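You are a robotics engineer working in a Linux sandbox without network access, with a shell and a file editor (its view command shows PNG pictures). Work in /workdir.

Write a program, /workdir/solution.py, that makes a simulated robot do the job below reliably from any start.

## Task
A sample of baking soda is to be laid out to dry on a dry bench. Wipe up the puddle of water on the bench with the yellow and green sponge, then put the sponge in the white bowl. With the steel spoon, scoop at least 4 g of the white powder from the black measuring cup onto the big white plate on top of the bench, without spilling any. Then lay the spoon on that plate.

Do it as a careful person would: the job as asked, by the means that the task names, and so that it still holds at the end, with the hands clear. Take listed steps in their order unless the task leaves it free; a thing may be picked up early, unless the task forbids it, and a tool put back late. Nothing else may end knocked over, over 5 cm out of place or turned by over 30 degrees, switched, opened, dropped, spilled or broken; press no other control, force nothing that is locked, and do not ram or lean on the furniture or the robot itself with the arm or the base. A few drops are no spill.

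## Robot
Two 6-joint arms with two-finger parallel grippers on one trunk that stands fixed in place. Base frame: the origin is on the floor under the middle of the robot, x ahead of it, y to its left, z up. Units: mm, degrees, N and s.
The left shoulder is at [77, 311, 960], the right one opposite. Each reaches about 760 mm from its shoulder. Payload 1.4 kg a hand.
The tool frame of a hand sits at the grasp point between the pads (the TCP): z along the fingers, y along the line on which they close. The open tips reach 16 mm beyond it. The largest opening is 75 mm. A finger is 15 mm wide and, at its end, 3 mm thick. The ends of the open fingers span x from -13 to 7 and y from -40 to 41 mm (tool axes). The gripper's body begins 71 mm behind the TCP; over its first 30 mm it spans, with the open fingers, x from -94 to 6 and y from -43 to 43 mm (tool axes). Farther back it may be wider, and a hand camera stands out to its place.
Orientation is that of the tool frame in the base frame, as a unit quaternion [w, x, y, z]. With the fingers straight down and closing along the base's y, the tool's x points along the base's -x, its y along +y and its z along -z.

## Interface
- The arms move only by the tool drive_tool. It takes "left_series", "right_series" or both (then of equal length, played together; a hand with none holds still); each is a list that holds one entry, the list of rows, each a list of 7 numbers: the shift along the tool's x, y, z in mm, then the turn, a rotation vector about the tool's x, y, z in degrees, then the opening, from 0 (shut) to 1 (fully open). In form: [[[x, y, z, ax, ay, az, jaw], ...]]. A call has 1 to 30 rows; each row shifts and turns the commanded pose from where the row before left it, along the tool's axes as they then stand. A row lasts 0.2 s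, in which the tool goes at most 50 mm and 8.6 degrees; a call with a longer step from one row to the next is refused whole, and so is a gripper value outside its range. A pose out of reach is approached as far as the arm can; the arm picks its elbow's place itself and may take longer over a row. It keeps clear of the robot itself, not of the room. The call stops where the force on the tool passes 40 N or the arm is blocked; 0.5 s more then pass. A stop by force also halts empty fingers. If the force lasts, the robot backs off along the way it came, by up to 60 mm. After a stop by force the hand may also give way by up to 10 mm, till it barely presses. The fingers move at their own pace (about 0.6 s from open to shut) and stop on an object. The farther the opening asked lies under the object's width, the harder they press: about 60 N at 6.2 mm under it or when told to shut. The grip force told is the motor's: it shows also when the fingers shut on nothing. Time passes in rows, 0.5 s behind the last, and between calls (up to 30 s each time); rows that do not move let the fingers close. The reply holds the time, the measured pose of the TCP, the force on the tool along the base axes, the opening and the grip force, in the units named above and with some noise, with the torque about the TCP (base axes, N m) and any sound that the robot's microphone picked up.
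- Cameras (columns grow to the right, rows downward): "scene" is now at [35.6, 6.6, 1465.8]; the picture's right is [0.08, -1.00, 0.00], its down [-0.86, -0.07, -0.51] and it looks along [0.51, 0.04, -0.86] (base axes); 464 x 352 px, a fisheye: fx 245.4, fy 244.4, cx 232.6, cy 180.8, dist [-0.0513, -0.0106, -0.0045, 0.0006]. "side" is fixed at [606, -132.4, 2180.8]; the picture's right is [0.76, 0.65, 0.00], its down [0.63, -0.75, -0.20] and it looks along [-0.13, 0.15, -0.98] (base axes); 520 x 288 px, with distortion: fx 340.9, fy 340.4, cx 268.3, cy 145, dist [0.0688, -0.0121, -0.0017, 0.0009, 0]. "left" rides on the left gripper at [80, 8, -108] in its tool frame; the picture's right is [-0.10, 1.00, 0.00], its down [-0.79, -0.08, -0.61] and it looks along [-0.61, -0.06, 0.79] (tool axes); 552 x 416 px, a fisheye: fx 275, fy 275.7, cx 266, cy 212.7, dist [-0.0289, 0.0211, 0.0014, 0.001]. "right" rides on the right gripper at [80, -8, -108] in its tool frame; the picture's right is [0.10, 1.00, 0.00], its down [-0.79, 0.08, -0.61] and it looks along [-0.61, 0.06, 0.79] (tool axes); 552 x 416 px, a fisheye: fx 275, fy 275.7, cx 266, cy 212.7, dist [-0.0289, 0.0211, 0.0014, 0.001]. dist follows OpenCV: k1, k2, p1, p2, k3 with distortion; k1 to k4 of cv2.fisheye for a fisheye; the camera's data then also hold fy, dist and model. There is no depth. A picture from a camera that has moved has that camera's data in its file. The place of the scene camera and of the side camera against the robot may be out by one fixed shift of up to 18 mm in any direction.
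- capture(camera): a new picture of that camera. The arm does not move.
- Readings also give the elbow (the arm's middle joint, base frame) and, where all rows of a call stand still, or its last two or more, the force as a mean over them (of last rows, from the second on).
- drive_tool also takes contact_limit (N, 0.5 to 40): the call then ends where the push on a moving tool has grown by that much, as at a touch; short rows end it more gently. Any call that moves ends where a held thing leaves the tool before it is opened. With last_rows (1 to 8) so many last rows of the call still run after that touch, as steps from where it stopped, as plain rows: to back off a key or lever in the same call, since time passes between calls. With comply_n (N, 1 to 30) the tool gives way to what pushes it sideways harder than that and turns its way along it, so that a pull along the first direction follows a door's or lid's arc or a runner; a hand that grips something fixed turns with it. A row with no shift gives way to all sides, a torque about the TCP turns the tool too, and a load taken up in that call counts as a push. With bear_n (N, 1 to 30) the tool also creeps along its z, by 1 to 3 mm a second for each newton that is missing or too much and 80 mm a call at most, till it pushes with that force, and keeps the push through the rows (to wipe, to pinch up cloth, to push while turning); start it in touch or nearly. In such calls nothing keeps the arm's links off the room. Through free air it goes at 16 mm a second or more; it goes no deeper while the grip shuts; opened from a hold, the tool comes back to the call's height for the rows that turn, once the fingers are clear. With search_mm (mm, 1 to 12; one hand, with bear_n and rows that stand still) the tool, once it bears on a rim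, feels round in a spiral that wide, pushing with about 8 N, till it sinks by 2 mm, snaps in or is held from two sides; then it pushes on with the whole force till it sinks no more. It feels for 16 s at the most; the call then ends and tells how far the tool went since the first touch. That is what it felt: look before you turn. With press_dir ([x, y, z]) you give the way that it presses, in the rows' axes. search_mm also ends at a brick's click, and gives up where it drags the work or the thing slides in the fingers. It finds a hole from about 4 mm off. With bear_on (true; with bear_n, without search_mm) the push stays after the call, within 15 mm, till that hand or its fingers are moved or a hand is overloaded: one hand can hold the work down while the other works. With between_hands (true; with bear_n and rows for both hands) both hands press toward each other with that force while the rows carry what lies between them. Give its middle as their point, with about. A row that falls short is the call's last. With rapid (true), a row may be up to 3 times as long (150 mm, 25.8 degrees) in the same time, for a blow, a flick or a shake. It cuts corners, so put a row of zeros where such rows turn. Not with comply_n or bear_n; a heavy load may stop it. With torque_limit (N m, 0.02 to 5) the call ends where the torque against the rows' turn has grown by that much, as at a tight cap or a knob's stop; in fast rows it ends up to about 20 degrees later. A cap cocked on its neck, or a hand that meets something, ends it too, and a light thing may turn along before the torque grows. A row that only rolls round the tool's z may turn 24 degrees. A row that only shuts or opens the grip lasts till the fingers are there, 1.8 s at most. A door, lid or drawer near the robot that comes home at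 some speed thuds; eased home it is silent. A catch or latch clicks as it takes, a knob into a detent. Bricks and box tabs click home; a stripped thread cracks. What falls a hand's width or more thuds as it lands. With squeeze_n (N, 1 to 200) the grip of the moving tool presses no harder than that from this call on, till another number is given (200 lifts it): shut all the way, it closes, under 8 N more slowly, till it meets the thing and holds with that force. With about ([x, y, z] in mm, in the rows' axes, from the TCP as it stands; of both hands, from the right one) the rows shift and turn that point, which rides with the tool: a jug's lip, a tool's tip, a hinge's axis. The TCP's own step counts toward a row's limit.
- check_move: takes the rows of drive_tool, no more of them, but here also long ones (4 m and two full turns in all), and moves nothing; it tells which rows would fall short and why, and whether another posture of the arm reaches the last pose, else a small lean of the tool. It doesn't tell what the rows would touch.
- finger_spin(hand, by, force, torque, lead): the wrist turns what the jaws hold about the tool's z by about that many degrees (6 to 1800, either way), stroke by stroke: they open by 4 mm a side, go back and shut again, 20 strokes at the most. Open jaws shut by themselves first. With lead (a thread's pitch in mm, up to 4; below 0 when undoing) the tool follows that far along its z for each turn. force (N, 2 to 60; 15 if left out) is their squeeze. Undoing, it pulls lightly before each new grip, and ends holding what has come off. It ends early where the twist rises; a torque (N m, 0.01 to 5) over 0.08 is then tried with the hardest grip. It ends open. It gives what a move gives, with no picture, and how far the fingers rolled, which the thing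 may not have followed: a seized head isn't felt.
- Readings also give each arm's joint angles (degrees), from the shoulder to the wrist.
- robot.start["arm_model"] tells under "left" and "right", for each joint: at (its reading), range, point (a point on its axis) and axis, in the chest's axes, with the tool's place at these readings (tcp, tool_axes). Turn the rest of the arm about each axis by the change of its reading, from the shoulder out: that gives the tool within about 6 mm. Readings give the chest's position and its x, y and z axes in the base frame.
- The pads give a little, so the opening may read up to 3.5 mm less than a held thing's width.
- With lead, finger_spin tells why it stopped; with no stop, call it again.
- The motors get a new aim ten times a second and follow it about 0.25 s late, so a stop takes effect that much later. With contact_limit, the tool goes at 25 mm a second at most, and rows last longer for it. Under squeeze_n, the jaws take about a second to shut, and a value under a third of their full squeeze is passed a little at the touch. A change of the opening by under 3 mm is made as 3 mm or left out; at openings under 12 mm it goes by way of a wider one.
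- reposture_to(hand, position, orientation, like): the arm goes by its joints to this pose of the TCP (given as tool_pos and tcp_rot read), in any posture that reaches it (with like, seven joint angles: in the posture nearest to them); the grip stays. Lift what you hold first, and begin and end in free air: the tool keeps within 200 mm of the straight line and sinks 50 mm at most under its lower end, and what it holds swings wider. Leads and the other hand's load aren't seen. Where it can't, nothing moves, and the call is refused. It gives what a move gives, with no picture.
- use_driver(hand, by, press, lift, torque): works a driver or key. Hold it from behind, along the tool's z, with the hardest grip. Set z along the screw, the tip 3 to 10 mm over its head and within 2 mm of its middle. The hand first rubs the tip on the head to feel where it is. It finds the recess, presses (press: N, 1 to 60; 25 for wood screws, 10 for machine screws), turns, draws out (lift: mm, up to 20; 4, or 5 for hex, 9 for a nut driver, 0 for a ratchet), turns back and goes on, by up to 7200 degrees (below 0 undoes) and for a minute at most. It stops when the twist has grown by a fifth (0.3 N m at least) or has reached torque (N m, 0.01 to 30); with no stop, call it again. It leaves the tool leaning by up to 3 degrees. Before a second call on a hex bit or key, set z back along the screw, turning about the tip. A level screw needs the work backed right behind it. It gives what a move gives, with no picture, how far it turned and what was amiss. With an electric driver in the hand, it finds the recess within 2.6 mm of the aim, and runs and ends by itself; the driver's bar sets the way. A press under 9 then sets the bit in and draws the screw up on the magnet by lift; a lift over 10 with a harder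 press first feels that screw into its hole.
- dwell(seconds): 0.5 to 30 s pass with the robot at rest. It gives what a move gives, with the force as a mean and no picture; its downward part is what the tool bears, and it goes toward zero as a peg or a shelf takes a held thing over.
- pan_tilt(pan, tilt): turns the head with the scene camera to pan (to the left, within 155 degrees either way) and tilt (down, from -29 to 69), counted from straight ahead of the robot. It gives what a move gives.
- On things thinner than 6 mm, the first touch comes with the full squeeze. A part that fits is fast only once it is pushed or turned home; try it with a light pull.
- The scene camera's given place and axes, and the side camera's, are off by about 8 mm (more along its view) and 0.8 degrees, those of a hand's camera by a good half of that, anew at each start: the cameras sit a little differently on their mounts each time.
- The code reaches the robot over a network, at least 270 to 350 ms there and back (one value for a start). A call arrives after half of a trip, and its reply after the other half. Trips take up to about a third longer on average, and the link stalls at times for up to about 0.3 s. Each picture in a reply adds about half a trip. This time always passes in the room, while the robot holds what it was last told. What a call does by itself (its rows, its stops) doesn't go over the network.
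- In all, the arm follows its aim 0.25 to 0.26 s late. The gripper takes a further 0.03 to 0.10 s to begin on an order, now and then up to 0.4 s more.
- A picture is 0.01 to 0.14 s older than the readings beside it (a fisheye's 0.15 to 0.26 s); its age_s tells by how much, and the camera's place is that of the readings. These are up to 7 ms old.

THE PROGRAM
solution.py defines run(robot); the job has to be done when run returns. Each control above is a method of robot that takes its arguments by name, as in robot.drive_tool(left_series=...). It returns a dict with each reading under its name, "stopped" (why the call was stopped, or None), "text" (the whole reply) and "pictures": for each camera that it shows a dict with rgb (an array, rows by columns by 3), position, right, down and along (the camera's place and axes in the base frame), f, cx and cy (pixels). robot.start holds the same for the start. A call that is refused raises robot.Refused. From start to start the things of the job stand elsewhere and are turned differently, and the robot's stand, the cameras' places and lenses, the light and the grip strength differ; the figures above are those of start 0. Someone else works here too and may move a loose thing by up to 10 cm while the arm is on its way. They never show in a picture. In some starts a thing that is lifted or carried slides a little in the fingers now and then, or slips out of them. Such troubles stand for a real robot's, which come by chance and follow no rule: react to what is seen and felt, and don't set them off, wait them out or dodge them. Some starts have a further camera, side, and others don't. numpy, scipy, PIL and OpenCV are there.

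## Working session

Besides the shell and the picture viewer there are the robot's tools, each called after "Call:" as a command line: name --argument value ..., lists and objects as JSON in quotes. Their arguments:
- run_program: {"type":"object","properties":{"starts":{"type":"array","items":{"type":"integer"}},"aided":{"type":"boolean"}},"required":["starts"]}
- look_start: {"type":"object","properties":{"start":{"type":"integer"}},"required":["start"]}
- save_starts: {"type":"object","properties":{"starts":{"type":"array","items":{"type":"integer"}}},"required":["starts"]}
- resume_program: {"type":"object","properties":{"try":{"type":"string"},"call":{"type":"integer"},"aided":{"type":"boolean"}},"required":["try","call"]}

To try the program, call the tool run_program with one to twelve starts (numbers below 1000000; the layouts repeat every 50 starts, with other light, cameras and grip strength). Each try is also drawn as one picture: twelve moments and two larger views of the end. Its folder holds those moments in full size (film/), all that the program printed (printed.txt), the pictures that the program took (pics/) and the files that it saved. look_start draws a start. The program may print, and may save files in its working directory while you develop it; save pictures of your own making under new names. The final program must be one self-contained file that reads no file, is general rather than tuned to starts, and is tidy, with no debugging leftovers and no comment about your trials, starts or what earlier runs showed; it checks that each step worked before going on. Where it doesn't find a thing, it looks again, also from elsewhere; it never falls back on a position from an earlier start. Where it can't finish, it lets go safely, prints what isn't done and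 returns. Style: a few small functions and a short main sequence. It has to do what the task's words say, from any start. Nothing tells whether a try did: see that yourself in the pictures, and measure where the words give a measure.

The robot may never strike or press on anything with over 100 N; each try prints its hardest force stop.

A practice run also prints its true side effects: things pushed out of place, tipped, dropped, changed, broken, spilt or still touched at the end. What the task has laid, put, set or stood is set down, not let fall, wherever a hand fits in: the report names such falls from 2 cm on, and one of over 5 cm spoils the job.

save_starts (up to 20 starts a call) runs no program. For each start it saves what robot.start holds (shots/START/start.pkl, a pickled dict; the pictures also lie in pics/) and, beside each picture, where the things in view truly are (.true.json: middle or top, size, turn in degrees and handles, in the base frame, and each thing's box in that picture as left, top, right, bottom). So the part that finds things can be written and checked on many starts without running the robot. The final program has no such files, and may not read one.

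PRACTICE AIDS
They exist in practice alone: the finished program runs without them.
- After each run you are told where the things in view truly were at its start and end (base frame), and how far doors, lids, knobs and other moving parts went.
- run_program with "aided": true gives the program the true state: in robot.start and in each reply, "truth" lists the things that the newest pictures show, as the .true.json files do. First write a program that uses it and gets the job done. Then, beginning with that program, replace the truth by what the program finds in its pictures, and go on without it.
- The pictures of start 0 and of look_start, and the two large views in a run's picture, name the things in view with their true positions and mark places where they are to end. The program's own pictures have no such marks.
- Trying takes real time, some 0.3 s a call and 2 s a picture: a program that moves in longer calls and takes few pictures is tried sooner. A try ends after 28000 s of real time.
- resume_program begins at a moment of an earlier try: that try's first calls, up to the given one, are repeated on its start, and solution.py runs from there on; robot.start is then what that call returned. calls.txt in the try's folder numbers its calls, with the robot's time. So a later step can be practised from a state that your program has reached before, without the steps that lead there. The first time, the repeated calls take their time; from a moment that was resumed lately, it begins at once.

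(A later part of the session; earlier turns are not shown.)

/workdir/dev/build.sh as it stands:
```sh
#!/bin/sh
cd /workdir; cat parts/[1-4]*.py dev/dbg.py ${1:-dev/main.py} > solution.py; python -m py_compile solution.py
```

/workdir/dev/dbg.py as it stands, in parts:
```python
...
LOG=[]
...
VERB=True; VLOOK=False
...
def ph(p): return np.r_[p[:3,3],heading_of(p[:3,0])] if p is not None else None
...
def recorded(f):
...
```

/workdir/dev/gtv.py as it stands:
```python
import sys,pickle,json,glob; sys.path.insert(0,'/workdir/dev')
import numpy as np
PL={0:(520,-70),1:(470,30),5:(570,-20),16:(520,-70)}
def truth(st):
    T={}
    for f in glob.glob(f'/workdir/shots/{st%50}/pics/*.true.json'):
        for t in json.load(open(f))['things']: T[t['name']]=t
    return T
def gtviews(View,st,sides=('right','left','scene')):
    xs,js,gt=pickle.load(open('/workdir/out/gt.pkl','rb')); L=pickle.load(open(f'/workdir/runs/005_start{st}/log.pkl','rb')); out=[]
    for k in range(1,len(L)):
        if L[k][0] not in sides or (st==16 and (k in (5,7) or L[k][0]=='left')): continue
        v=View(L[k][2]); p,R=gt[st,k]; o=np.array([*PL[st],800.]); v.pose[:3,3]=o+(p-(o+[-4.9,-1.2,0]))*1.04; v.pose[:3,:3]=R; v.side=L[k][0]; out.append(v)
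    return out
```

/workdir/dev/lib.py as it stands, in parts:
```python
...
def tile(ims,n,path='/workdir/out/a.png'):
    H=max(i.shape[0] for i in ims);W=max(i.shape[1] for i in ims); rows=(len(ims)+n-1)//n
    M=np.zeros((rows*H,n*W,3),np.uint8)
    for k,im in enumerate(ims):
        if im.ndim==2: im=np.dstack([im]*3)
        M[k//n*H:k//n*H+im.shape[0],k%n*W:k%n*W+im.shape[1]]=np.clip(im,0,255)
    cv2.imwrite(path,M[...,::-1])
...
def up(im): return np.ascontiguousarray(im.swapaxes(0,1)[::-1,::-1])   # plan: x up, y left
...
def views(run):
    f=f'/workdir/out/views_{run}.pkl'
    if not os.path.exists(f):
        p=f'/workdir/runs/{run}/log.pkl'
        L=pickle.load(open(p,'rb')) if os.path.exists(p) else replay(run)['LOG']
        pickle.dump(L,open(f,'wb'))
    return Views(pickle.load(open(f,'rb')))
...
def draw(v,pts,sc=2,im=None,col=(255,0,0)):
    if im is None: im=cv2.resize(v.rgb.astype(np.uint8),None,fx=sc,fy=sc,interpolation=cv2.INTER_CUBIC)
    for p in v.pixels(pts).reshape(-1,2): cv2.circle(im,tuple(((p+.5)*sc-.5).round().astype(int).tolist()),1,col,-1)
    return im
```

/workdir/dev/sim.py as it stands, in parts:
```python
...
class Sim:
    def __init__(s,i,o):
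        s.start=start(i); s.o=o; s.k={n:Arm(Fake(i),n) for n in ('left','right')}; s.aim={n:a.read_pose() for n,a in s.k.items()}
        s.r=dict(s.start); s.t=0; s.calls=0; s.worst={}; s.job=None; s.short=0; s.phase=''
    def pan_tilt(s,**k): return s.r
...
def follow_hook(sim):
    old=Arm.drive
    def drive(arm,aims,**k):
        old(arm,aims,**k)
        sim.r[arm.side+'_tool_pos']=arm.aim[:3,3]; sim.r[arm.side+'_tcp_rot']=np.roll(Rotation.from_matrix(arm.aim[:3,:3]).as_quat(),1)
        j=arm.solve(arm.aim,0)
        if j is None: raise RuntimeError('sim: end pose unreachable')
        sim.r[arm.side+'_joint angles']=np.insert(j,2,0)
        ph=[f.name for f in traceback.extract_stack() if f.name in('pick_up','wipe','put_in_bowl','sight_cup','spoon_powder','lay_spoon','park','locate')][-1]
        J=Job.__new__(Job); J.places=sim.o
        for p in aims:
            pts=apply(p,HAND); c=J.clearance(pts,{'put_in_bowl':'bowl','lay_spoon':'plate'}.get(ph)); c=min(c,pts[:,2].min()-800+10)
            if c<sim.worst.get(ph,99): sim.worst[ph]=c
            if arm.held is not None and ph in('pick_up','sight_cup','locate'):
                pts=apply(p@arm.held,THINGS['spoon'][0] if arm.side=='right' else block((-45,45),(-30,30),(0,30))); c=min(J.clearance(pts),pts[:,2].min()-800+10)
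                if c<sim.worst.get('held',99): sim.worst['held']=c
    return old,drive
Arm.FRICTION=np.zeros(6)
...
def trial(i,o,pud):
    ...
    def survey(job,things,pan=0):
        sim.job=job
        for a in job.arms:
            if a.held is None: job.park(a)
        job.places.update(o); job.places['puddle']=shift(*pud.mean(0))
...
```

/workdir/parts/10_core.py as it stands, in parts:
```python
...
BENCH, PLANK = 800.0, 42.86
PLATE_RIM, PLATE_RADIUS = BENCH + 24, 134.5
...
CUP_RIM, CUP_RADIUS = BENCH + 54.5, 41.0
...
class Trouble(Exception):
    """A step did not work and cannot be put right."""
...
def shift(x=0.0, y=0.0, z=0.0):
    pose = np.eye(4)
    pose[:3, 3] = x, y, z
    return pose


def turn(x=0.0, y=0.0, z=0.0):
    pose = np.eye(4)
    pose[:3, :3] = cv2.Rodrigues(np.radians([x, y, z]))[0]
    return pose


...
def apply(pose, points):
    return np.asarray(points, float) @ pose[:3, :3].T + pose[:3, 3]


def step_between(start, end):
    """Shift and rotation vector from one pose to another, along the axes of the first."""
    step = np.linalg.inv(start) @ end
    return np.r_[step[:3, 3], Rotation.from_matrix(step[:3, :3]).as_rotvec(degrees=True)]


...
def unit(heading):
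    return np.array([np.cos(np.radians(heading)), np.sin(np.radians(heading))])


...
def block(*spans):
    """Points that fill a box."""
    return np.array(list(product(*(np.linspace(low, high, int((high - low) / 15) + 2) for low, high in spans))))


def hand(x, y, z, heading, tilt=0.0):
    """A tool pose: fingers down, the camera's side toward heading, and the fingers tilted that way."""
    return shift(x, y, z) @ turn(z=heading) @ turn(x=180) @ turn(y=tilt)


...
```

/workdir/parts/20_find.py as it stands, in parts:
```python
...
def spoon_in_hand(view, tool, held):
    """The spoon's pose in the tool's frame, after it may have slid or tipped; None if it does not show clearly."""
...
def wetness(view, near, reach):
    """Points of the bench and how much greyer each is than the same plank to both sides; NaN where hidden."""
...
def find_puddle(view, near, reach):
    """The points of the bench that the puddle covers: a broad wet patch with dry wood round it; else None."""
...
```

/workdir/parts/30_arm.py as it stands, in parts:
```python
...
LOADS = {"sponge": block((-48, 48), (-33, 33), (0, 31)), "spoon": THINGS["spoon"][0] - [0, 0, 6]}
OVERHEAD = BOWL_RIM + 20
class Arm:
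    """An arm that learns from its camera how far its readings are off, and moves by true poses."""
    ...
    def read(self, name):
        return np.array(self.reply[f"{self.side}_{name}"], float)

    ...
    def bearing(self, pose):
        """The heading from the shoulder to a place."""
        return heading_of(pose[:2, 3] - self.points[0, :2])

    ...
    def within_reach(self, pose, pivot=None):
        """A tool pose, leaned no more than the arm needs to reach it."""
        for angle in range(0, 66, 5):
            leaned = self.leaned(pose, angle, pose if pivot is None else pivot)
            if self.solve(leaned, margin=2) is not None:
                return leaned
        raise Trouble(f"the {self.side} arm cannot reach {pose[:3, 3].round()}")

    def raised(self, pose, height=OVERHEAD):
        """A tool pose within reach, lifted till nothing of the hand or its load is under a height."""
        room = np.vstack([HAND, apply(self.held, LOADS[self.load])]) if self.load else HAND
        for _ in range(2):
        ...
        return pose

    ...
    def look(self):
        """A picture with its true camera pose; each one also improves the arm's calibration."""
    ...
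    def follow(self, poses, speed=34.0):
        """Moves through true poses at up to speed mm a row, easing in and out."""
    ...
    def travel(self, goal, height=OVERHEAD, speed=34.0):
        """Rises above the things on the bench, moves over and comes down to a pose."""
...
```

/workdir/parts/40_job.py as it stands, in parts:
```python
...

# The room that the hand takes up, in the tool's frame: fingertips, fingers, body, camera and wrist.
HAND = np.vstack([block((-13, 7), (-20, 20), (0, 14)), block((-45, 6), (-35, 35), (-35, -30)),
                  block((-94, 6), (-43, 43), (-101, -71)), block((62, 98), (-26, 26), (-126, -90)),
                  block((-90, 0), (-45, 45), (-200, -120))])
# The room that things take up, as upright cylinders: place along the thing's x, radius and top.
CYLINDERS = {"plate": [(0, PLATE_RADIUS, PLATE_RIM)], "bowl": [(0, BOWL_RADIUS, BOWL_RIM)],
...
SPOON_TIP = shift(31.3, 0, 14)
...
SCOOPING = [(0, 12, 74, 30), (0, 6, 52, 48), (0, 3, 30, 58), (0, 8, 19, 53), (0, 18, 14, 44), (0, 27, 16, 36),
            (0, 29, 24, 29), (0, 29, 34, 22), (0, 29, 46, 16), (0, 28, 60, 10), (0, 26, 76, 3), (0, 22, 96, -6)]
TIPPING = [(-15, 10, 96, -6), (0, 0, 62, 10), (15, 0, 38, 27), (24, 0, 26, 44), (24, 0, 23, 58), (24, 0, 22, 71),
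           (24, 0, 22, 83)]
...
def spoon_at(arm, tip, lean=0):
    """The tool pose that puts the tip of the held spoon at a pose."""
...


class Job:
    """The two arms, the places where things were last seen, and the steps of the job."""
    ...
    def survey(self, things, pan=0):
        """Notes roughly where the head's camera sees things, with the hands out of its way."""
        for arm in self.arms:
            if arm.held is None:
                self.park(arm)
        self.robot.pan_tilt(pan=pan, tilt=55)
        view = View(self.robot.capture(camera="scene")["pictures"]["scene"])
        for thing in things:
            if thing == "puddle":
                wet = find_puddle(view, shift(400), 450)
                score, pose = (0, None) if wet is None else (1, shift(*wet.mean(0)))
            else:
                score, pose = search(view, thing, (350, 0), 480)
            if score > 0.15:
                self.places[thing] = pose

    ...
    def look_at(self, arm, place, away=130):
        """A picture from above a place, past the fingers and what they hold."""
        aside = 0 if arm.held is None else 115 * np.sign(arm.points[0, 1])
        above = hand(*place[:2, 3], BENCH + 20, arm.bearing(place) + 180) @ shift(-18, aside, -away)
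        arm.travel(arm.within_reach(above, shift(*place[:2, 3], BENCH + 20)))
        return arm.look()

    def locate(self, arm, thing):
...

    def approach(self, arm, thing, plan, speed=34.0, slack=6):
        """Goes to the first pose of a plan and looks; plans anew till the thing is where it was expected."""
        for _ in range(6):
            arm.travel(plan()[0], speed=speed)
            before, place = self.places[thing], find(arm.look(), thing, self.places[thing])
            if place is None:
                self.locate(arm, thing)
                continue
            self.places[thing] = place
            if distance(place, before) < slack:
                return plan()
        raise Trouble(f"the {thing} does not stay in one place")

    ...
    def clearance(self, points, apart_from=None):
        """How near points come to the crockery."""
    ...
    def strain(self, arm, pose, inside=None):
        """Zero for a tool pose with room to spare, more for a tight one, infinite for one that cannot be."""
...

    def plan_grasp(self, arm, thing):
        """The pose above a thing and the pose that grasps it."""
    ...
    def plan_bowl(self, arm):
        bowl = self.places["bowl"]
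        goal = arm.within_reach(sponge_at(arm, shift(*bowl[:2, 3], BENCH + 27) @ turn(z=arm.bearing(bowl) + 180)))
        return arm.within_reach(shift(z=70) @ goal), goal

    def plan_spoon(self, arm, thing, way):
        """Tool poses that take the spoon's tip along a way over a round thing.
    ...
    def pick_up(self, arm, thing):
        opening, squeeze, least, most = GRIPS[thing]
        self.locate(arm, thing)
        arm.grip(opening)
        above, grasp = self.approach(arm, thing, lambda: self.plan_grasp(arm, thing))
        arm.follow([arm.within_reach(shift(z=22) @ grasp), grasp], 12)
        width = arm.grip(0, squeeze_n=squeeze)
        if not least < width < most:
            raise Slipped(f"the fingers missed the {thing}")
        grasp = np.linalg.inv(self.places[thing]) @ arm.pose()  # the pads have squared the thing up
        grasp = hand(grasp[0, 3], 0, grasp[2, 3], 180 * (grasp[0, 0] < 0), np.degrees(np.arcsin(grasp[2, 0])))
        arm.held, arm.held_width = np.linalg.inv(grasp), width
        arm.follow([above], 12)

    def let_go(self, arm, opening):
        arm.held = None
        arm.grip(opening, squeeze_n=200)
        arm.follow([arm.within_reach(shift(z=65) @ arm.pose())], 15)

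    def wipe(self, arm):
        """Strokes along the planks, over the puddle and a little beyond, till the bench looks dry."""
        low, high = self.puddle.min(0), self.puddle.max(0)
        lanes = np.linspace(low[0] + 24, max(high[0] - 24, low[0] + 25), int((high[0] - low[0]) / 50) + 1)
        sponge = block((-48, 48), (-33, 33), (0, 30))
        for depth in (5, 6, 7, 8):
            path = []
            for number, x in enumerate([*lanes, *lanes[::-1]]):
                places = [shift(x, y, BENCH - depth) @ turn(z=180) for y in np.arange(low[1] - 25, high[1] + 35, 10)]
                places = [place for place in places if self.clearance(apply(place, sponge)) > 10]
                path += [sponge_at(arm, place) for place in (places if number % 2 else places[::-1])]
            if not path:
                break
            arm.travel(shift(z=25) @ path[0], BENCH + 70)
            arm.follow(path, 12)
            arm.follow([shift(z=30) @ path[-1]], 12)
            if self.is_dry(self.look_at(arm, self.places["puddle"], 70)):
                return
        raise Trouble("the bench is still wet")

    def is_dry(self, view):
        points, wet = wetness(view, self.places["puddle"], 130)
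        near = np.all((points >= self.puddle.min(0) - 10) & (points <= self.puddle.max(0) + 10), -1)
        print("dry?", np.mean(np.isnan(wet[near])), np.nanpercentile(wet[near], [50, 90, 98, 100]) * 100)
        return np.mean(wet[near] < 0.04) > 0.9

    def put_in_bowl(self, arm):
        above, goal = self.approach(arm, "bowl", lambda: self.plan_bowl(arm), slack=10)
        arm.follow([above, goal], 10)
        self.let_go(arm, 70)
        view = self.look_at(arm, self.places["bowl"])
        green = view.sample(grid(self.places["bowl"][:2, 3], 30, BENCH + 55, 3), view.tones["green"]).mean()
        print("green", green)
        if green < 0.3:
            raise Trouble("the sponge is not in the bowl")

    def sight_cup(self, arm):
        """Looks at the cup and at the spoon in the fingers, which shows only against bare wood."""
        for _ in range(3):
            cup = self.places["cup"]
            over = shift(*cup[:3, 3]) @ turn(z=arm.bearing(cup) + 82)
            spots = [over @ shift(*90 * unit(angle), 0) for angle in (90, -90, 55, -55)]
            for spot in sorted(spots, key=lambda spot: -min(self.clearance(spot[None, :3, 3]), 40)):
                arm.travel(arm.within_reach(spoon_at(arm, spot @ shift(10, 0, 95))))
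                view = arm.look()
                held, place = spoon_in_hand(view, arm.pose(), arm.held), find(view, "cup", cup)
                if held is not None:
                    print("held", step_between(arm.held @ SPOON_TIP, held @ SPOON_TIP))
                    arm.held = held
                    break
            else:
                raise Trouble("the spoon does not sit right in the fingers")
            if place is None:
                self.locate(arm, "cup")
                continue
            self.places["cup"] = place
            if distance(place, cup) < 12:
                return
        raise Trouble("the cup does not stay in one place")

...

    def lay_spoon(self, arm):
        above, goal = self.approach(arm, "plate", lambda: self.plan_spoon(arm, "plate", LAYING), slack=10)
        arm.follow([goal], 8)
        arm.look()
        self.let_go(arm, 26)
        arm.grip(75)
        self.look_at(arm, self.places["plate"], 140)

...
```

```bash
cd /workdir && python - <<'E'
p='parts/40_job.py'; s=open(p).read()
a=s.index("# The room that the hand takes up"); b=s.index("# The room that things take up")
s=s[:a]+s[b:]
s=s.replace("if arm.held is None:\n                self.park","if not arm.load:\n                self.park")
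s=s.replace('''        aside = 0 if arm.held is None else 115 * np.sign(arm.points[0, 1])
        above = hand(*place[:2, 3], BENCH + 20, arm.bearing(place) + 180) @ shift(-18, aside, -away)
        arm.travel(arm.within_reach(above, shift(*place[:2, 3], BENCH + 20)))
        return arm.look()
''','''        place = shift(*place[:2, 3], BENCH + 20) @ turn(z=arm.bearing(place))
        if arm.load == "spoon":
            above = spoon_at(arm, place @ turn(z=95) @ shift(30, 0, 90))
        else:
            above = place @ hand(*((-30, 140 * np.sign(arm.points[0, 1])) if arm.load else (18, 0)), away, 180)
        arm.travel(arm.raised(arm.within_reach(above, place)), speed=14 if arm.load == "spoon" else 34)
        return arm.look()
''')
s=s.replace("def approach(self, arm, thing, plan, speed=34.0, slack=6):","def approach(self, arm, thing, plan, slack, **travel):").replace("arm.travel(plan()[0], speed=speed)","arm.travel(plan()[0], **travel)")
s=s.replace("lambda: self.plan_grasp(arm, thing))","lambda: self.plan_grasp(arm, thing), 6)")
s=s.replace("arm.held, arm.held_width = np.linalg.inv(grasp), width","arm.load, arm.load_width, arm.held = thing, width, np.linalg.inv(grasp)")
s=s.replace("arm.held = None\n","arm.load = None\n")
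s=s.replace('''        sponge = block((-48, 48), (-33, 33), (0, 30))
''','').replace("apply(place, sponge)",'apply(place, LOADS["sponge"])')
s=s.replace("arm.travel(shift(z=25) @ path[0], BENCH + 70)","arm.travel(shift(z=25) @ path[0])")
s=s.replace('self.places["puddle"], 70)','self.places["puddle"], 110)')
s=s.replace("return arm.within_reach(shift(z=70) @ goal), goal","return arm.raised(goal, OVERHEAD + 5), goal")
a=s.index("    def sight_cup"); b=s.index("    def lay_spoon")
s=s[:a]+'''    def sight_spoon(self, arm):
        """Measures how the spoon sits in the fingers, which shows only against bare wood."""
        cup = self.places["cup"]
        spots = [shift(*cup[:2, 3] + 115 * unit(arm.bearing(cup) + angle), BENCH) for angle in range(-135, 181, 45)]
        poses = [spoon_at(arm, spot @ turn(z=arm.bearing(spot) + 85) @ shift(30, 0, 100)) for spot in spots]
        rooms = [min(self.clearance(spot[None, :3, 3]), 50) - np.linalg.norm(pose[:2, 3] - [330, cup[1, 3]]) / 20
                 for spot, pose in zip(spots, poses)]
        poses = [poses[number] for number in np.argsort(rooms)[::-1] if self.strain(arm, poses[number]) < np.inf]
        for pose in poses[:3]:
            arm.travel(pose, CUP_RIM + 15)
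            held = spoon_in_hand(arm.look(), arm.pose(), arm.held)
            if held is not None:
                print("held", step_between(arm.held @ SPOON_TIP, held @ SPOON_TIP))
                arm.held = held
                return
        raise Trouble("the spoon does not sit right in the fingers")

    def spoon_powder(self, arm):
        self.sight_spoon(arm)
        path = self.approach(arm, "cup", lambda: self.plan_spoon(arm, "cup", SCOOPING), 5, height=CUP_RIM + 12)
        arm.follow(path[:1], 8)
        arm.follow(path[1:], 8)
        arm.look()
        path = self.approach(arm, "plate", lambda: self.plan_spoon(arm, "plate", TIPPING), 20,
                             height=CUP_RIM + 8, speed=12)
        arm.follow(path[1:], 10)
        arm.look()
        arm.follow(path[-2::-1], 20)
        arm.look()

'''+s[b:]
s=s.replace('''LAYING), slack=10)''','''LAYING), 10, height=PLATE_RIM + 15)''').replace("slack=10)","10)")
open(p,'w').write(s)

p='dev/sim.py'; s=open(p).read()
a=s.index("        ph=[f.name"); b=s.index("    return old,drive")
s=s[:a]+'''        ph=[f.name for f in traceback.extract_stack() if f.name in('pick_up','wipe','put_in_bowl','sight_spoon','spoon_powder','lay_spoon','park','locate','approach','look_at')]
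        inner=ph[-1] if ph[-1] in('approach','look_at') else ''; ph=[p for p in ph if p not in('approach','look_at')][-1]
        J=Job.__new__(Job); J.places=sim.o
        def note(k,c):
            if c<sim.worst.get(k,99): sim.worst[k]=c
        for p in aims:
            pts=apply(p,HAND); c=J.clearance(pts,None if inner else {'put_in_bowl':'bowl','lay_spoon':'plate'}.get(ph)); note(ph+inner[:1],min(c,pts[:,2].min()-800+10))
            if ph=='put_in_bowl':
                b=sim.o['bowl']; r=np.linalg.norm(pts[:,:2]-b[:2,3],axis=1); W=np.array([[74,867],[71,850],[63,832],[50,816]]); W=np.vstack([np.linspace(u,v,8) for u,v in zip(W,W[1:])])
                note('bowlwall',np.linalg.norm(np.c_[r,pts[:,2]][:,None]-W,axis=-1).min())
            if arm.load:
                ld=apply(p@arm.held,LOADS[arm.load])
                if inner or ph in('pick_up','sight_spoon','locate'): note('held '+ph+inner[:1],min(J.clearance(ld),ld[:,2].min()-800+16))
                pts=np.vstack([pts,ld])
            for nm,cx,rad,top in sim.others:
                note(nm,np.hypot(np.maximum(np.linalg.norm(pts[:,:2]-cx,axis=1)-rad,0),np.maximum(pts[:,2]-top,0)).min()-15)
            if arm.load=='spoon' and ph=='spoon_powder' and inner:
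                sp=p@arm.held; note('roll',25-abs(np.degrees(np.arcsin(sp[2,1]))))
'''+s[b:]
s=s.replace("s.job=None;","s.job=None; s.others=[(n,np.array(t['centre'][:2]),min(t['size'][:2])/2+8,t['foot_top_z'][1]) for n,t in truth(i).items() if 'size' in t and n not in('sponge','used cereal bowl','spoon','measuring cup','dinner plate') and t['foot_top_z'][1]>830];")
s=s.replace("if a.held is None","if not a.load")
open(p,'w').write(s)
E
(timeout 560 python dev/sim.py "range(0,25)" > out/s1.txt 2>&1 & timeout 560 python dev/sim.py "range(25,50)" > out/s2.txt 2>&1; wait); cat out/s1.txt out/s2.txt | cut -c1-220
```

```text
0 [382. 155.] ok [] {'held spoon_powdera': 8} 171 7.9
1 [324. 235.] ok [] {} 166 7.6
2 [306. 202.] ok [] {'held spoon_powdera': 3, 'spoon_powder': 10, 'held lay_spoona': 5} 169 8.4
3 [364. 195.] ok [] {'held spoon_powdera': 10} 168 8.8
4 [332. 265.] ok [] {} 167 9.2
5 [434. 196.] ok [] {} 173 8.1
6 [366. 247.] ok [] {'held spoon_powdera': 8} 171 8.3
7 [362. 192.] ok [] {'held spoon_powdera': 8} 168 8.2
8 [326. 208.] ok [] {'held spoon_powdera': 8} 166 7.2
9 [427. 130.] ok [] {} 171 7.9
10 [388. 190.] ok [] {'held spoon_powdera': 8, 'spoon_powder': 10} 169 8.6
11 [432. 207.] ok [] {'held spoon_powdera': 8} 169 8.3
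12 [430. 195.] ok [] {'held spoon_powdera': 3, 'spoon_powder': 9, 'held lay_spoona': 5} 176 8.7
13 [432. 262.] ok [] {'held spoon_powdera': 5} 174 8.4
14 [381. 157.] ok [] {'held spoon_powdera': 8} 173 8.3
15 [389. 258.] ok [] {} 170 7.0
16 [389. 148.] ok [] {'held spoon_powdera': 3, 'held lay_spoona': 6} 172 7.6
17 [329. 194.] ok [] {} 169 7.0
18 [366. 192.] ok [] {'held spoon_powdera': 3, 'held lay_spoona': 7} 175 8.7
19 [327. 147.] ok [] {} 171 6.6
20 [327. 137.] ok [] {} 165 6.8
21 [322. 209.] ok [] {'held spoon_powdera': 8, 'spoon_powder': 10} 166 7.5
22 [370. 209.] ok [] {'held spoon_powdera': 8, 'spoon_powder': 10} 174 8.5
23 [431. 201.] ok [] {'held spoon_powdera': 8} 176 8.4
24 [431. 186.] ok [] {'held spoon_powdera': 8} 174 7.3
25 [387. 237.] ok [] {'held spoon_powdera': 8} 173 8.3
26 [384. 198.] ok [] {'pick_up': 10} 172 7.2
27 [317. 200.] ok [] {'held spoon_powdera': 8} 170 8.3
28 [336. 150.] ok [] {'held spoon_powdera': 8} 169 7.9
29 [431. 241.] ok [] {'held spoon_powdera': 8, 'spoon_powder': 10} 175 9.6
30 [435. 191.] ok [] {'held spoon_powdera': 9} 175 8.5
31 [418. 187.] ok [] {'spoon_powder': 10} 171 8.5
32 [365. 189.] ok [] {'held spoon_powdera': 9} 172 8.0
33 [357. 248.] ok [] {} 174 7.1
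34 [384. 250.] ok [] {} 171 7.4
35 [420. 228.] ok [] {'held spoon_powdera': 9} 173 8.1
36 [317. 208.] ok [] {} 166 7.0
37 [378. 191.] ok [] {'held spoon_powdera': 3, 'held lay_spoona': 8} 167 9.1
38 [387. 197.] ok [] {} 171 7.5
39 [398. 200.] ok [] {'held spoon_powdera': 8} 174 8.7
40 [425. 197.] ok [] {'held spoon_powdera': 8} 174 7.9
41 [430. 195.] ok [] {'held spoon_powdera': 8, 'spoon_powder': 10} 176 8.3
42 [338. 146.] ok [] {} 170 6.7
43 [376. 199.] ok [] {'held spoon_powdera': 8} 168 8.5
44 [342. 190.] ok [] {} 170 7.2
45 [321. 261.] ok [] {} 168 7.4
46 [351. 142.] ok [] {'held spoon_powdera': 9} 173 7.8
47 [324. 190.] ok [] {} 166 7.2
48 [365. 219.] ok [] {'held spoon_powdera': 8} 173 7.4
49 [337. 150.] ok [] {'held spoon_powdera': 8} 171 6.6
```

```bash
cd /workdir && cat > dev/main.py <<'E'
run=recorded(run)
import builtins as _b
_LOGF=[]
def print(*a):
    if ROB.robot is None: return _b.print(*a)
    with open('log.txt','a') as f: _b.print(*a,file=f)
    if str(a[0])[:1].isupper() or 'again' in str(a[0]): _b.print(*a)
_follow=Arm.follow
def _f(s,poses,speed=34.0):
    import traceback
    try: return _follow(s,poses,speed)
    finally:
        if VERB:
            p=s.pose(); print(f"[{ROB.n}] {s.reply['time_s']:.0f}s",'/'.join(f.name for f in traceback.extract_stack()[:-1] if f.name in dir(Job) and f.name!='with_tool')[-40:],s.side[0],p[:3,3].round(),'miss',(p[:3,3]-poses[-1][:3,3]).round(),'F',s.read('force').round(),'gap',s.read('finger_gap'),s.reply['stopped'] or '')
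Arm.follow=_f
_fit=fit_outline; _search=search; _L={}
def fit_outline(*a,**k):
    r=_fit(*a,**k); _L['fit']=r; _L['best']=max(_L.get('best',0),r[1]); return r
def search(*a,**k):
    r=_search(*a,**k); _L['search']=r; return r
_find=find
def find(view,thing,near,*a):
    r=_find(view,thing,near,*a); print('   find',thing,'view',len(LOG)-1,ph(_L['fit'][0]),round(float(_L['search'][0]),2),round(float(_L['fit'][1]),2),'OK' if r is not None else 'NONE'); return r
_sih=spoon_in_hand
def spoon_in_hand(*a):
    _L['best']=0; r=_sih(*a); print('   inhand view',len(LOG)-1,round(float(_L['best']),2)); return r
E
dev/build.sh && echo built
```

```text
built
```

Call:
run_program --starts '[50,52,57,65]'

```text
start 50: the program crashed; ended at 126 s after 45 calls; force stops 0; side effects: sponge is still touched; picture: runs/014_start50/film.png
truly, at the start (base frame, mm): sponge middle [492.0, 246.0, 816.0]; used cereal bowl middle [648.0, 190.0, 834.0], turned -105.0 degrees; spoon middle [330.0, -150.0, 809.0], turned -90.0 degrees; measuring cup middle [515.0, -290.0, 828.0], turned -31.0 degrees; dinner plate middle [520.0, -70.0, 812.0], turned -90.0 degrees; cutlery basket middle [446.0, 746.0, 833.0], turned 0.0 degrees; left bench drawer middle [490.0, 132.0, 674.0], slid to 0.0 (shut 0.0, open 420.0)
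truly, at the end (base frame, mm): sponge middle [405.0, 291.0, 917.0]; used cereal bowl middle [648.0, 190.0, 834.0], turned -105.0 degrees; spoon middle [330.0, -150.0, 809.0], turned -90.0 degrees; measuring cup middle [515.0, -290.0, 828.0], turned -31.0 degrees; dinner plate middle [520.0, -70.0, 812.0], turned -90.0 degrees; left bench drawer middle [490.0, 132.0, 674.0], slid to 0.0 (shut 0.0, open 420.0); used mug middle [400.0, -718.0, 847.0], turned -90.0 degrees; right bench drawer middle [490.0, -513.0, 674.0], slid to 0.0 (shut 0.0, open 420.0)
truly, parts that move: left bench drawer slides from 0 (shut) to 420 (open) mm: 0 at the start, 0 to 0 on the way, 0 at the end; right bench drawer slides from 0 (shut) to 420 (open) mm: 0 at the start, 0 to 0 on the way, 0 at the end; spray bottle trigger turns from 0 (shut) to 20 (open) degrees: -0 at the start, -0 to -0 on the way, -0 at the end
Traceback (most recent call last):
  File "solution.py", line 912, in run
    try: f(ROB)
         ~^^^^^
  File "solution.py", line 853, in run
    job.with_tool(left, "sponge", [job.wipe, job.put_in_bowl])
    ~~~~~~~~~~~~~^^^^^^^^^^^^^^^^^^^^^^^^^^^^^^^^^^^^^^^^^^^^^
  File "solution.py", line 836, in with_tool
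    steps[0](arm)
    ~~~~~~~~^^^^^
  File "solution.py", line 774, in wipe
    raise Trouble("the bench is still wet")
<run_path>.Trouble: the bench is still wet

start 52: the program crashed; ended at 121 s after 45 calls; force stops 0; side effects: sponge is still touched; picture: runs/014_start52/film.png
truly, at the start (base frame, mm): sponge middle [453.0, 173.0, 816.0]; used cereal bowl middle [620.0, 180.0, 834.0], turned -90.0 degrees; spoon middle [270.0, -126.0, 809.0], turned 84.0 degrees; measuring cup middle [475.0, -252.0, 828.0], turned -101.0 degrees; dinner plate middle [470.0, -20.0, 812.0], turned -90.0 degrees; cutlery basket middle [396.0, 796.0, 833.0], turned 0.0 degrees
truly, at the end (base frame, mm): sponge middle [342.0, 345.0, 918.0]; used cereal bowl middle [620.0, 180.0, 834.0], turned -90.0 degrees; spoon middle [270.0, -126.0, 809.0], turned 84.0 degrees; measuring cup middle [475.0, -252.0, 828.0], turned -101.0 degrees; dinner plate middle [470.0, -20.0, 812.0], turned -90.0 degrees; used mug middle [350.0, -668.0, 847.0], turned -90.0 degrees; left bench drawer middle [440.0, 182.0, 674.0], slid to 0.0 (shut 0.0, open 420.0); right bench drawer middle [440.0, -463.0, 674.0], slid to 0.0 (shut 0.0, open 420.0)
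truly, parts that move: left bench drawer slides from 0 (shut) to 420 (open) mm: 0 at the start, 0 to 0 on the way, 0 at the end; right bench drawer slides from 0 (shut) to 420 (open) mm: 0 at the start, 0 to 0 on the way, 0 at the end; spray bottle trigger turns from 0 (shut) to 20 (open) degrees: -0 at the start, -0 to -0 on the way, -0 at the end
Traceback (most recent call last):
  File "solution.py", line 912, in run
    try: f(ROB)
         ~^^^^^
  File "solution.py", line 853, in run
    job.with_tool(left, "sponge", [job.wipe, job.put_in_bowl])
    ~~~~~~~~~~~~~^^^^^^^^^^^^^^^^^^^^^^^^^^^^^^^^^^^^^^^^^^^^^
  File "solution.py", line 836, in with_tool
    steps[0](arm)
    ~~~~~~~~^^^^^
  File "solution.py", line 774, in wipe
    raise Trouble("the bench is still wet")
<run_path>.Trouble: the bench is still wet

start 57: the program crashed; ended at 123 s after 45 calls; force stops 0; side effects: sponge is still touched; picture: runs/014_start57/film.png
truly, at the start (base frame, mm): sponge middle [501.0, 216.0, 816.0]; used cereal bowl middle [674.0, 239.0, 834.0], turned -6.0 degrees; spoon middle [319.0, -167.0, 809.0], turned 102.0 degrees; measuring cup middle [485.0, -270.0, 828.0], turned -32.0 degrees; dinner plate middle [520.0, -20.0, 812.0], turned -90.0 degrees; cutlery basket middle [446.0, 796.0, 833.0], turned 0.0 degrees
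truly, at the end (base frame, mm): sponge middle [388.0, 342.0, 918.0]; used cereal bowl middle [674.0, 239.0, 834.0], turned -6.0 degrees; spoon middle [319.0, -167.0, 809.0], turned 102.0 degrees; measuring cup middle [485.0, -270.0, 828.0], turned -32.0 degrees; dinner plate middle [520.0, -20.0, 812.0], turned -90.0 degrees; left bench drawer middle [491.0, 182.0, 674.0], slid to 0.0 (shut 0.0, open 420.0); used mug middle [400.0, -668.0, 847.0], turned -90.0 degrees; right bench drawer middle [490.0, -463.0, 674.0], slid to 0.0 (shut 0.0, open 420.0)
truly, parts that move: right bench drawer slides from 0 (shut) to 420 (open) mm: 0 at the start, 0 to 0 on the way, 0 at the end; left bench drawer slides from 0 (shut) to 420 (open) mm: 0 at the start, 0 to 0 on the way, 0 at the end; spray bottle trigger turns from 0 (shut) to 20 (open) degrees: -0 at the start, -0 to -0 on the way, -0 at the end
Traceback (most recent call last):
  File "solution.py", line 912, in run
    try: f(ROB)
         ~^^^^^
  File "solution.py", line 853, in run
    job.with_tool(left, "sponge", [job.wipe, job.put_in_bowl])
    ~~~~~~~~~~~~~^^^^^^^^^^^^^^^^^^^^^^^^^^^^^^^^^^^^^^^^^^^^^
  File "solution.py", line 836, in with_tool
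    steps[0](arm)
    ~~~~~~~~^^^^^
  File "solution.py", line 774, in wipe
    raise Trouble("the bench is still wet")
<run_path>.Trouble: the bench is still wet

start 65: the program crashed; ended at 127 s after 45 calls; force stops 0; side effects: sponge is still touched; picture: runs/014_start65/film.png
truly, at the start (base frame, mm): sponge middle [508.0, 327.0, 816.0]; used cereal bowl middle [670.0, 230.0, 834.0], turned -90.0 degrees; spoon middle [314.0, -26.0, 809.0], turned 94.0 degrees; measuring cup middle [429.0, -213.0, 828.0], turned -90.0 degrees; dinner plate middle [520.0, 30.0, 812.0], turned -90.0 degrees
truly, at the end (base frame, mm): sponge middle [361.0, 395.0, 922.0]; used cereal bowl middle [670.0, 230.0, 834.0], turned -90.0 degrees; spoon middle [314.0, -26.0, 809.0], turned 94.0 degrees; measuring cup middle [429.0, -213.0, 828.0], turned -90.0 degrees; dinner plate middle [520.0, 30.0, 812.0], turned -90.0 degrees; used mug middle [400.0, -618.0, 847.0], turned -90.0 degrees; left bench drawer middle [491.0, 232.0, 674.0], slid to 0.0 (shut 0.0, open 420.0); right bench drawer middle [490.0, -413.0, 674.0], slid to 0.0 (shut 0.0, open 420.0)
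truly, parts that move: left bench drawer slides from 0 (shut) to 420 (open) mm: 0 at the start, 0 to 0 on the way, 0 at the end; right bench drawer slides from 0 (shut) to 420 (open) mm: 0 at the start, 0 to 0 on the way, 0 at the end; spray bottle trigger turns from 0 (shut) to 20 (open) degrees: -0 at the start, -0 to -0 on the way, -0 at the end
Traceback (most recent call last):
  File "solution.py", line 912, in run
    try: f(ROB)
         ~^^^^^
  File "solution.py", line 853, in run
    job.with_tool(left, "sponge", [job.wipe, job.put_in_bowl])
    ~~~~~~~~~~~~~^^^^^^^^^^^^^^^^^^^^^^^^^^^^^^^^^^^^^^^^^^^^^
  File "solution.py", line 836, in with_tool
    steps[0](arm)
    ~~~~~~~~^^^^^
  File "solution.py", line 774, in wipe
    raise Trouble("the bench is still wet")
<run_path>.Trouble: the bench is still wet
```

```bash
cd /workdir && grep -h dry runs/014_*/log.txt; cat > dev/t6.py <<'E'
exec(open('/workdir/dev/lib.py').read())
ims=[]
for run in ('014_start50','014_start65'):
    V=views(run); v=V[7]; pts=find_puddle(V[4],V[4].tool,200); c=shift(*pts.mean(0))
    ims.append(draw(v,pts[::40],1)); p,w=wetness(v,c,130)
    ims.append(cv2.resize(up(np.dstack([np.nan_to_num(w)*2000,np.nan_to_num(w)*2000,np.isnan(w)*200.]).clip(0,255)),(416,416)))
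tile(ims,2)
E
python dev/t6.py
```

```text
dry? 0.22803234501347708 [0.  0.3 1.1 1.4]
dry? 0.22911051212938005 [0.  0.2 1.2 1.5]
dry? 0.21671159029649595 [0.  0.3 1.  1.4]
dry? 0.2188679245283019 [0.  0.1 1.3 1.5]
dry? 0.11923076923076924 [0.  1.1 2.4 3.1]
dry? 0.12527472527472527 [0.  1.  2.7 3.5]
dry? 0.11978021978021978 [0.  1.1 2.7 3.7]
dry? 0.11648351648351649 [0.  1.  3.  3.7]
dry? 0.12287160607455132 [0.  0.5 1.6 2. ]
dry? 0.1063046479521399 [0.  0.5 1.4 2.2]
dry? 0.11136677404509894 [0.  0.6 1.4 2.9]
dry? 0.11688909341923608 [0.  0.6 1.4 3.2]
dry? 0.2900269541778976 [0.  0.1 0.3 0.5]
dry? 0.2749326145552561 [0.  0.1 0.3 0.5]
dry? 0.2706199460916442 [0.  0.1 0.3 0.5]
dry? 0.2679245283018868 [0.  0.2 0.3 0.5]replay ended: Trouble('the bench is still wet')
replay ended: Trouble('the bench is still wet')
```

View /workdir/out/a.png

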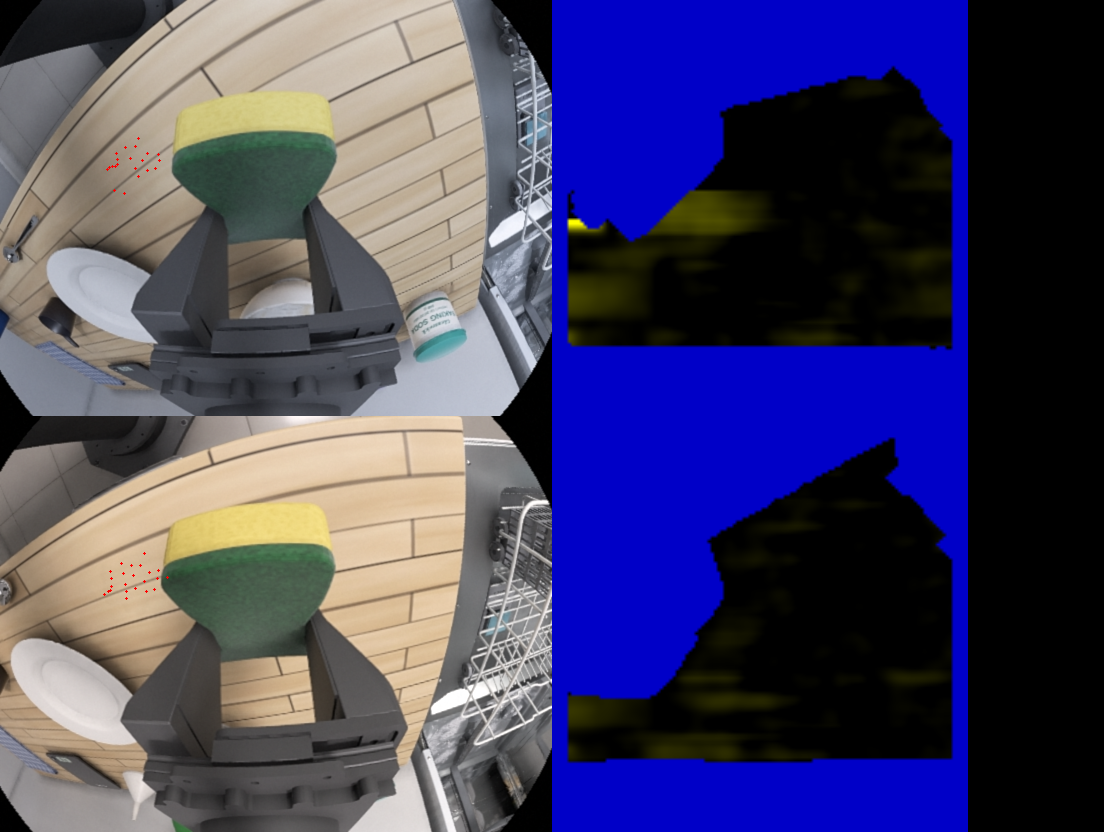

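```bash
cd /workdir && python - <<'E'
p='parts/40_job.py'; s=open(p).read()
s=s.replace("(-30, 140 * np.sign(arm.points[0, 1]))","(-15, 180 * np.sign(arm.points[0, 1]))")
s=s.replace("return np.mean(wet[near] < 0.04) > 0.9","return np.isnan(wet[near]).mean() < 0.3 and np.mean(wet[near] > 0.045) < 0.02")
open(p,'w').write(s)
E
dev/build.sh
```

```text
(no output)
```

Call:
run_program --starts '[50]'

```text
start 50: the program ran to its end; ended at 222 s after 92 calls; force stops 0; side effects: none; picture: runs/015_start50/film.png
truly, at the start (base frame, mm): sponge middle [492.0, 246.0, 816.0]; used cereal bowl middle [648.0, 190.0, 834.0], turned -105.0 degrees; spoon middle [330.0, -150.0, 809.0], turned -90.0 degrees; measuring cup middle [515.0, -290.0, 828.0], turned -31.0 degrees; dinner plate middle [520.0, -70.0, 812.0], turned -90.0 degrees; cutlery basket middle [446.0, 746.0, 833.0], turned 0.0 degrees; left bench drawer middle [490.0, 132.0, 674.0], slid to 0.0 (shut 0.0, open 420.0)
truly, at the end (base frame, mm): sponge middle [650.0, 187.0, 841.0]; used cereal bowl middle [648.0, 190.0, 834.0], turned -105.0 degrees; spoon middle [505.0, -105.0, 822.0], turned 106.0 degrees; measuring cup middle [515.0, -290.0, 828.0], turned -31.0 degrees; dinner plate middle [520.0, -70.0, 812.0], turned -90.0 degrees; used mug middle [400.0, -718.0, 847.0], turned -90.0 degrees; right bench drawer middle [490.0, -513.0, 674.0], slid to 0.0 (shut 0.0, open 420.0); cutlery basket middle [446.0, 746.0, 833.0], turned 0.0 degrees
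truly, parts that move: left bench drawer slides from 0 (shut) to 420 (open) mm: 0 at the start, 0 to 0 on the way, 0 at the end; right bench drawer slides from 0 (shut) to 420 (open) mm: 0 at the start, 0 to 0 on the way, 0 at the end; spray bottle trigger turns from 0 (shut) to 20 (open) degrees: -0 at the start, -0 to -0 on the way, -0 at the end; detergent flap turns from 0 (shut) to 160 (open) degrees: -0 at the start, -0 to -0 on the way, -0 at the end; detergent flap release slides from 0 (shut) to 3 (open) mm: -0 at the start, -0 to -0 on the way, -0 at the end; kitchen scale tare button slides from 0 (shut) to 2 (open) mm: -0 at the start, -0 to -0 on the way, -0 at the end
```

```bash
cd /workdir; tail -n +14 runs/015_*/log.txt | cut -c1-150
```

```text
[22] 44s wipe l [371. 216. 845.] miss [-2. -1. -1.] F [1. 0. 2.] gap 44.2 
[23] 50s wipe l [379. 210. 826.] miss [ 6. -6.  5.] F [ 3. -3.  1.] gap 44.2 
[24] 52s wipe l [372. 220. 850.] miss [-1.  3. -1.] F [ 1. -0. -2.] gap 44.2 
[25] 55s wipe/look_at l [436. 317. 931.] miss [-1.  0. -0.] F [-6. -1. -2.] gap 44.2 
dry? 0.0005549389567147614 [0.  0.2 0.5 0.8]
[27] 59s put_in_bowl/approach l [648. 188. 923.] miss [-0.  1. -2.] F [-16.   3.  -3.] gap 44.2 
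   find bowl view 8 [645.  184.8 800.   -0.5] 0.79 0.44 NONE
[29] 62s put_in_bowl/approach/locate/look_at l [596. 379. 930.] miss [-4. -0. -4.] F [-6. -2. -3.] gap 44.2 
   find bowl view 9 [648.3 183.5 800.    0.5] 0.59 0.74 OK
[31] 66s put_in_bowl/approach l [651. 184. 926.] miss [3. 0. 1.] F [-14.   3.  -4.] gap 44.2 
   find bowl view 10 [645.  184.6 800.   -0.4] 0.8 0.43 NONE
[33] 69s put_in_bowl/approach/locate/look_at l [601. 377. 927.] miss [-1.  0. -7.] F [ 5.  1. -1.] gap 44.2 
   find bowl view 11 [648.6 182.8 800.    0.8] 0.59 0.77 OK
[35] 72s put_in_bowl/approach l [650. 183. 932.] miss [ 2. -0.  7.] F [-3.  1. -0.] gap 44.2 
   find bowl view 12 [645.1 184.6 800.   -0.2] 0.81 0.48 NONE
[37] 76s put_in_bowl/approach/locate/look_at l [601. 376. 931.] miss [-1.  1. -3.] F [-3. -2. -2.] gap 44.2 
   find bowl view 13 [648.3 183.2 800.    0.8] 0.6 0.77 OK
[39] 79s put_in_bowl/approach l [650. 182. 929.] miss [ 2. -1.  4.] F [ 7. -1.  2.] gap 44.2 
   find bowl view 14 [645.4 184.4 800.   -0.2] 0.8 0.47 NONE
[41] 82s put_in_bowl/approach/locate/look_at l [598. 376. 932.] miss [-4.  0. -2.] F [8. 1. 1.] gap 44.2 
   find bowl view 15 [648.4 182.6 800.    0.6] 0.59 0.77 OK
[43] 85s put_in_bowl/approach l [649. 182. 929.] miss [ 1. -0.  4.] F [-2.  1. -0.] gap 44.2 
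   find bowl view 16 [645.9 184.5 800.   -0.6] 0.83 0.56 OK
[45] 89s put_in_bowl l [645. 185. 853.] miss [-1.  1. -0.] F [-5.  0.  1.] gap 44.2 
[47] 94s put_in_bowl/let_go l [644. 185. 912.] miss [-1.  1. -6.] F [ 1. -1. -2.] gap 70.1 
[48] 96s put_in_bowl/look_at l [599. 193. 942.] miss [ 2. -1.  1.] F [11. -2.  2.] gap 70.1 
green 0.95494777
[50] 100s park l [ 251.  426. 1000.] miss [ 1. -0. -0.] F [4. 1. 2.] gap 70.1 
[51] 104s locate/look_at r [ 441. -114. 1044.] miss [-1.  1. -1.] F [-6. -2. -4.] gap 75.0 
   find plate view 18 [528.8 -70.9 800.   -0. ] 0.75 1.0 OK
[53] 107s locate/look_at r [ 488. -263.  963.] miss [ 0. -1.  2.] F [-9.  0. -3.] gap 75.0 
   find cup view 19 [ 497.4 -281.4  800.   -31.1] 0.76 1.0 OK
[55] 110s pick_up/locate/look_at r [ 368. -205.  959.] miss [ 0. -0. -1.] F [6. 1. 2.] gap 75.0 
   find spoon view 20 [ 336.5 -217.2  800.   -89.4] 0.69 0.93 OK
[58] 119s pick_up/approach r [ 335. -138.  868.] miss [-0. -1.  1.] F [-0.  0.  1.] gap 34.0 
   find spoon view 21 [ 336.9 -214.8  800.   -89.6] 0.7 0.96 OK
[60] 124s pick_up r [ 336. -134.  820.] miss [-1.  1.  1.] F [-1.  0.  3.] gap 34.0 
[63] 130s pick_up r [ 338. -134.  864.] miss [ 2.  1. -3.] F [-0. -0. -3.] gap 8.3 
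[65] 139s spoon_powder/sight_spoon r [ 378. -370.  904.] miss [-0. -2. -1.] F [ 3. -1. -1.] gap 8.3 
   inhand view 22 0.97
held [-1.1  0.4  0.2 -0.1 -0.1  0.3]
[67] 144s spoon_powder/approach r [ 487. -361.  935.] miss [0. 1. 1.] F [-6.  2. -2.] gap 8.3 
   find cup view 23 [ 495.9 -278.9  800.   -30.9] 0.65 0.85 OK
[69] 148s spoon_powder r [ 485. -360.  932.] miss [-0. -1. -3.] F [-2. -0. -1.] gap 8.3 
[72] 165s spoon_powder r [ 485. -369.  891.] miss [-0. -2.  1.] F [-6.  4. -0.] gap 8.4 
[74] 172s spoon_powder/approach r [ 518. -178.  892.] miss [-1. -0.  2.] F [-4.  0.  1.] gap 8.4 
   find plate view 25 [525.5 -73.5 800.    0. ] 0.75 0.98 OK
[78] 189s spoon_powder r [533. -76. 932.] miss [-1.  2.  0.] F [ 2.  2. -1.] gap 8.4 
  look 26 right no seams
[81] 197s spoon_powder r [ 528. -182.  891.] miss [ 0. -2.  1.] F [ 4.  0. -1.] gap 8.4 
[83] 200s lay_spoon/approach r [ 517. -119.  902.] miss [1. 1. 4.] F [-9. -2. -2.] gap 8.4 
   find plate view 28 [525.3 -73.7 800.   -0.1] 0.8 0.56 OK
[85] 205s lay_spoon r [ 516. -120.  841.] miss [ 0. -0.  1.] F [-1. -0.  1.] gap 8.4 
[88] 210s lay_spoon/let_go r [ 516. -121.  903.] miss [-0. -1. -2.] F [-2.  0. -2.] gap 26.5 
[90] 216s lay_spoon/look_at r [495. -88. 956.] miss [-2. -0. -2.] F [-4. -2. -3.] gap 74.5 
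[92] 222s park r [ 251. -428. 1000.] miss [ 1. -2.  0.] F [ 3. -1.  2.] gap 74.5 
```

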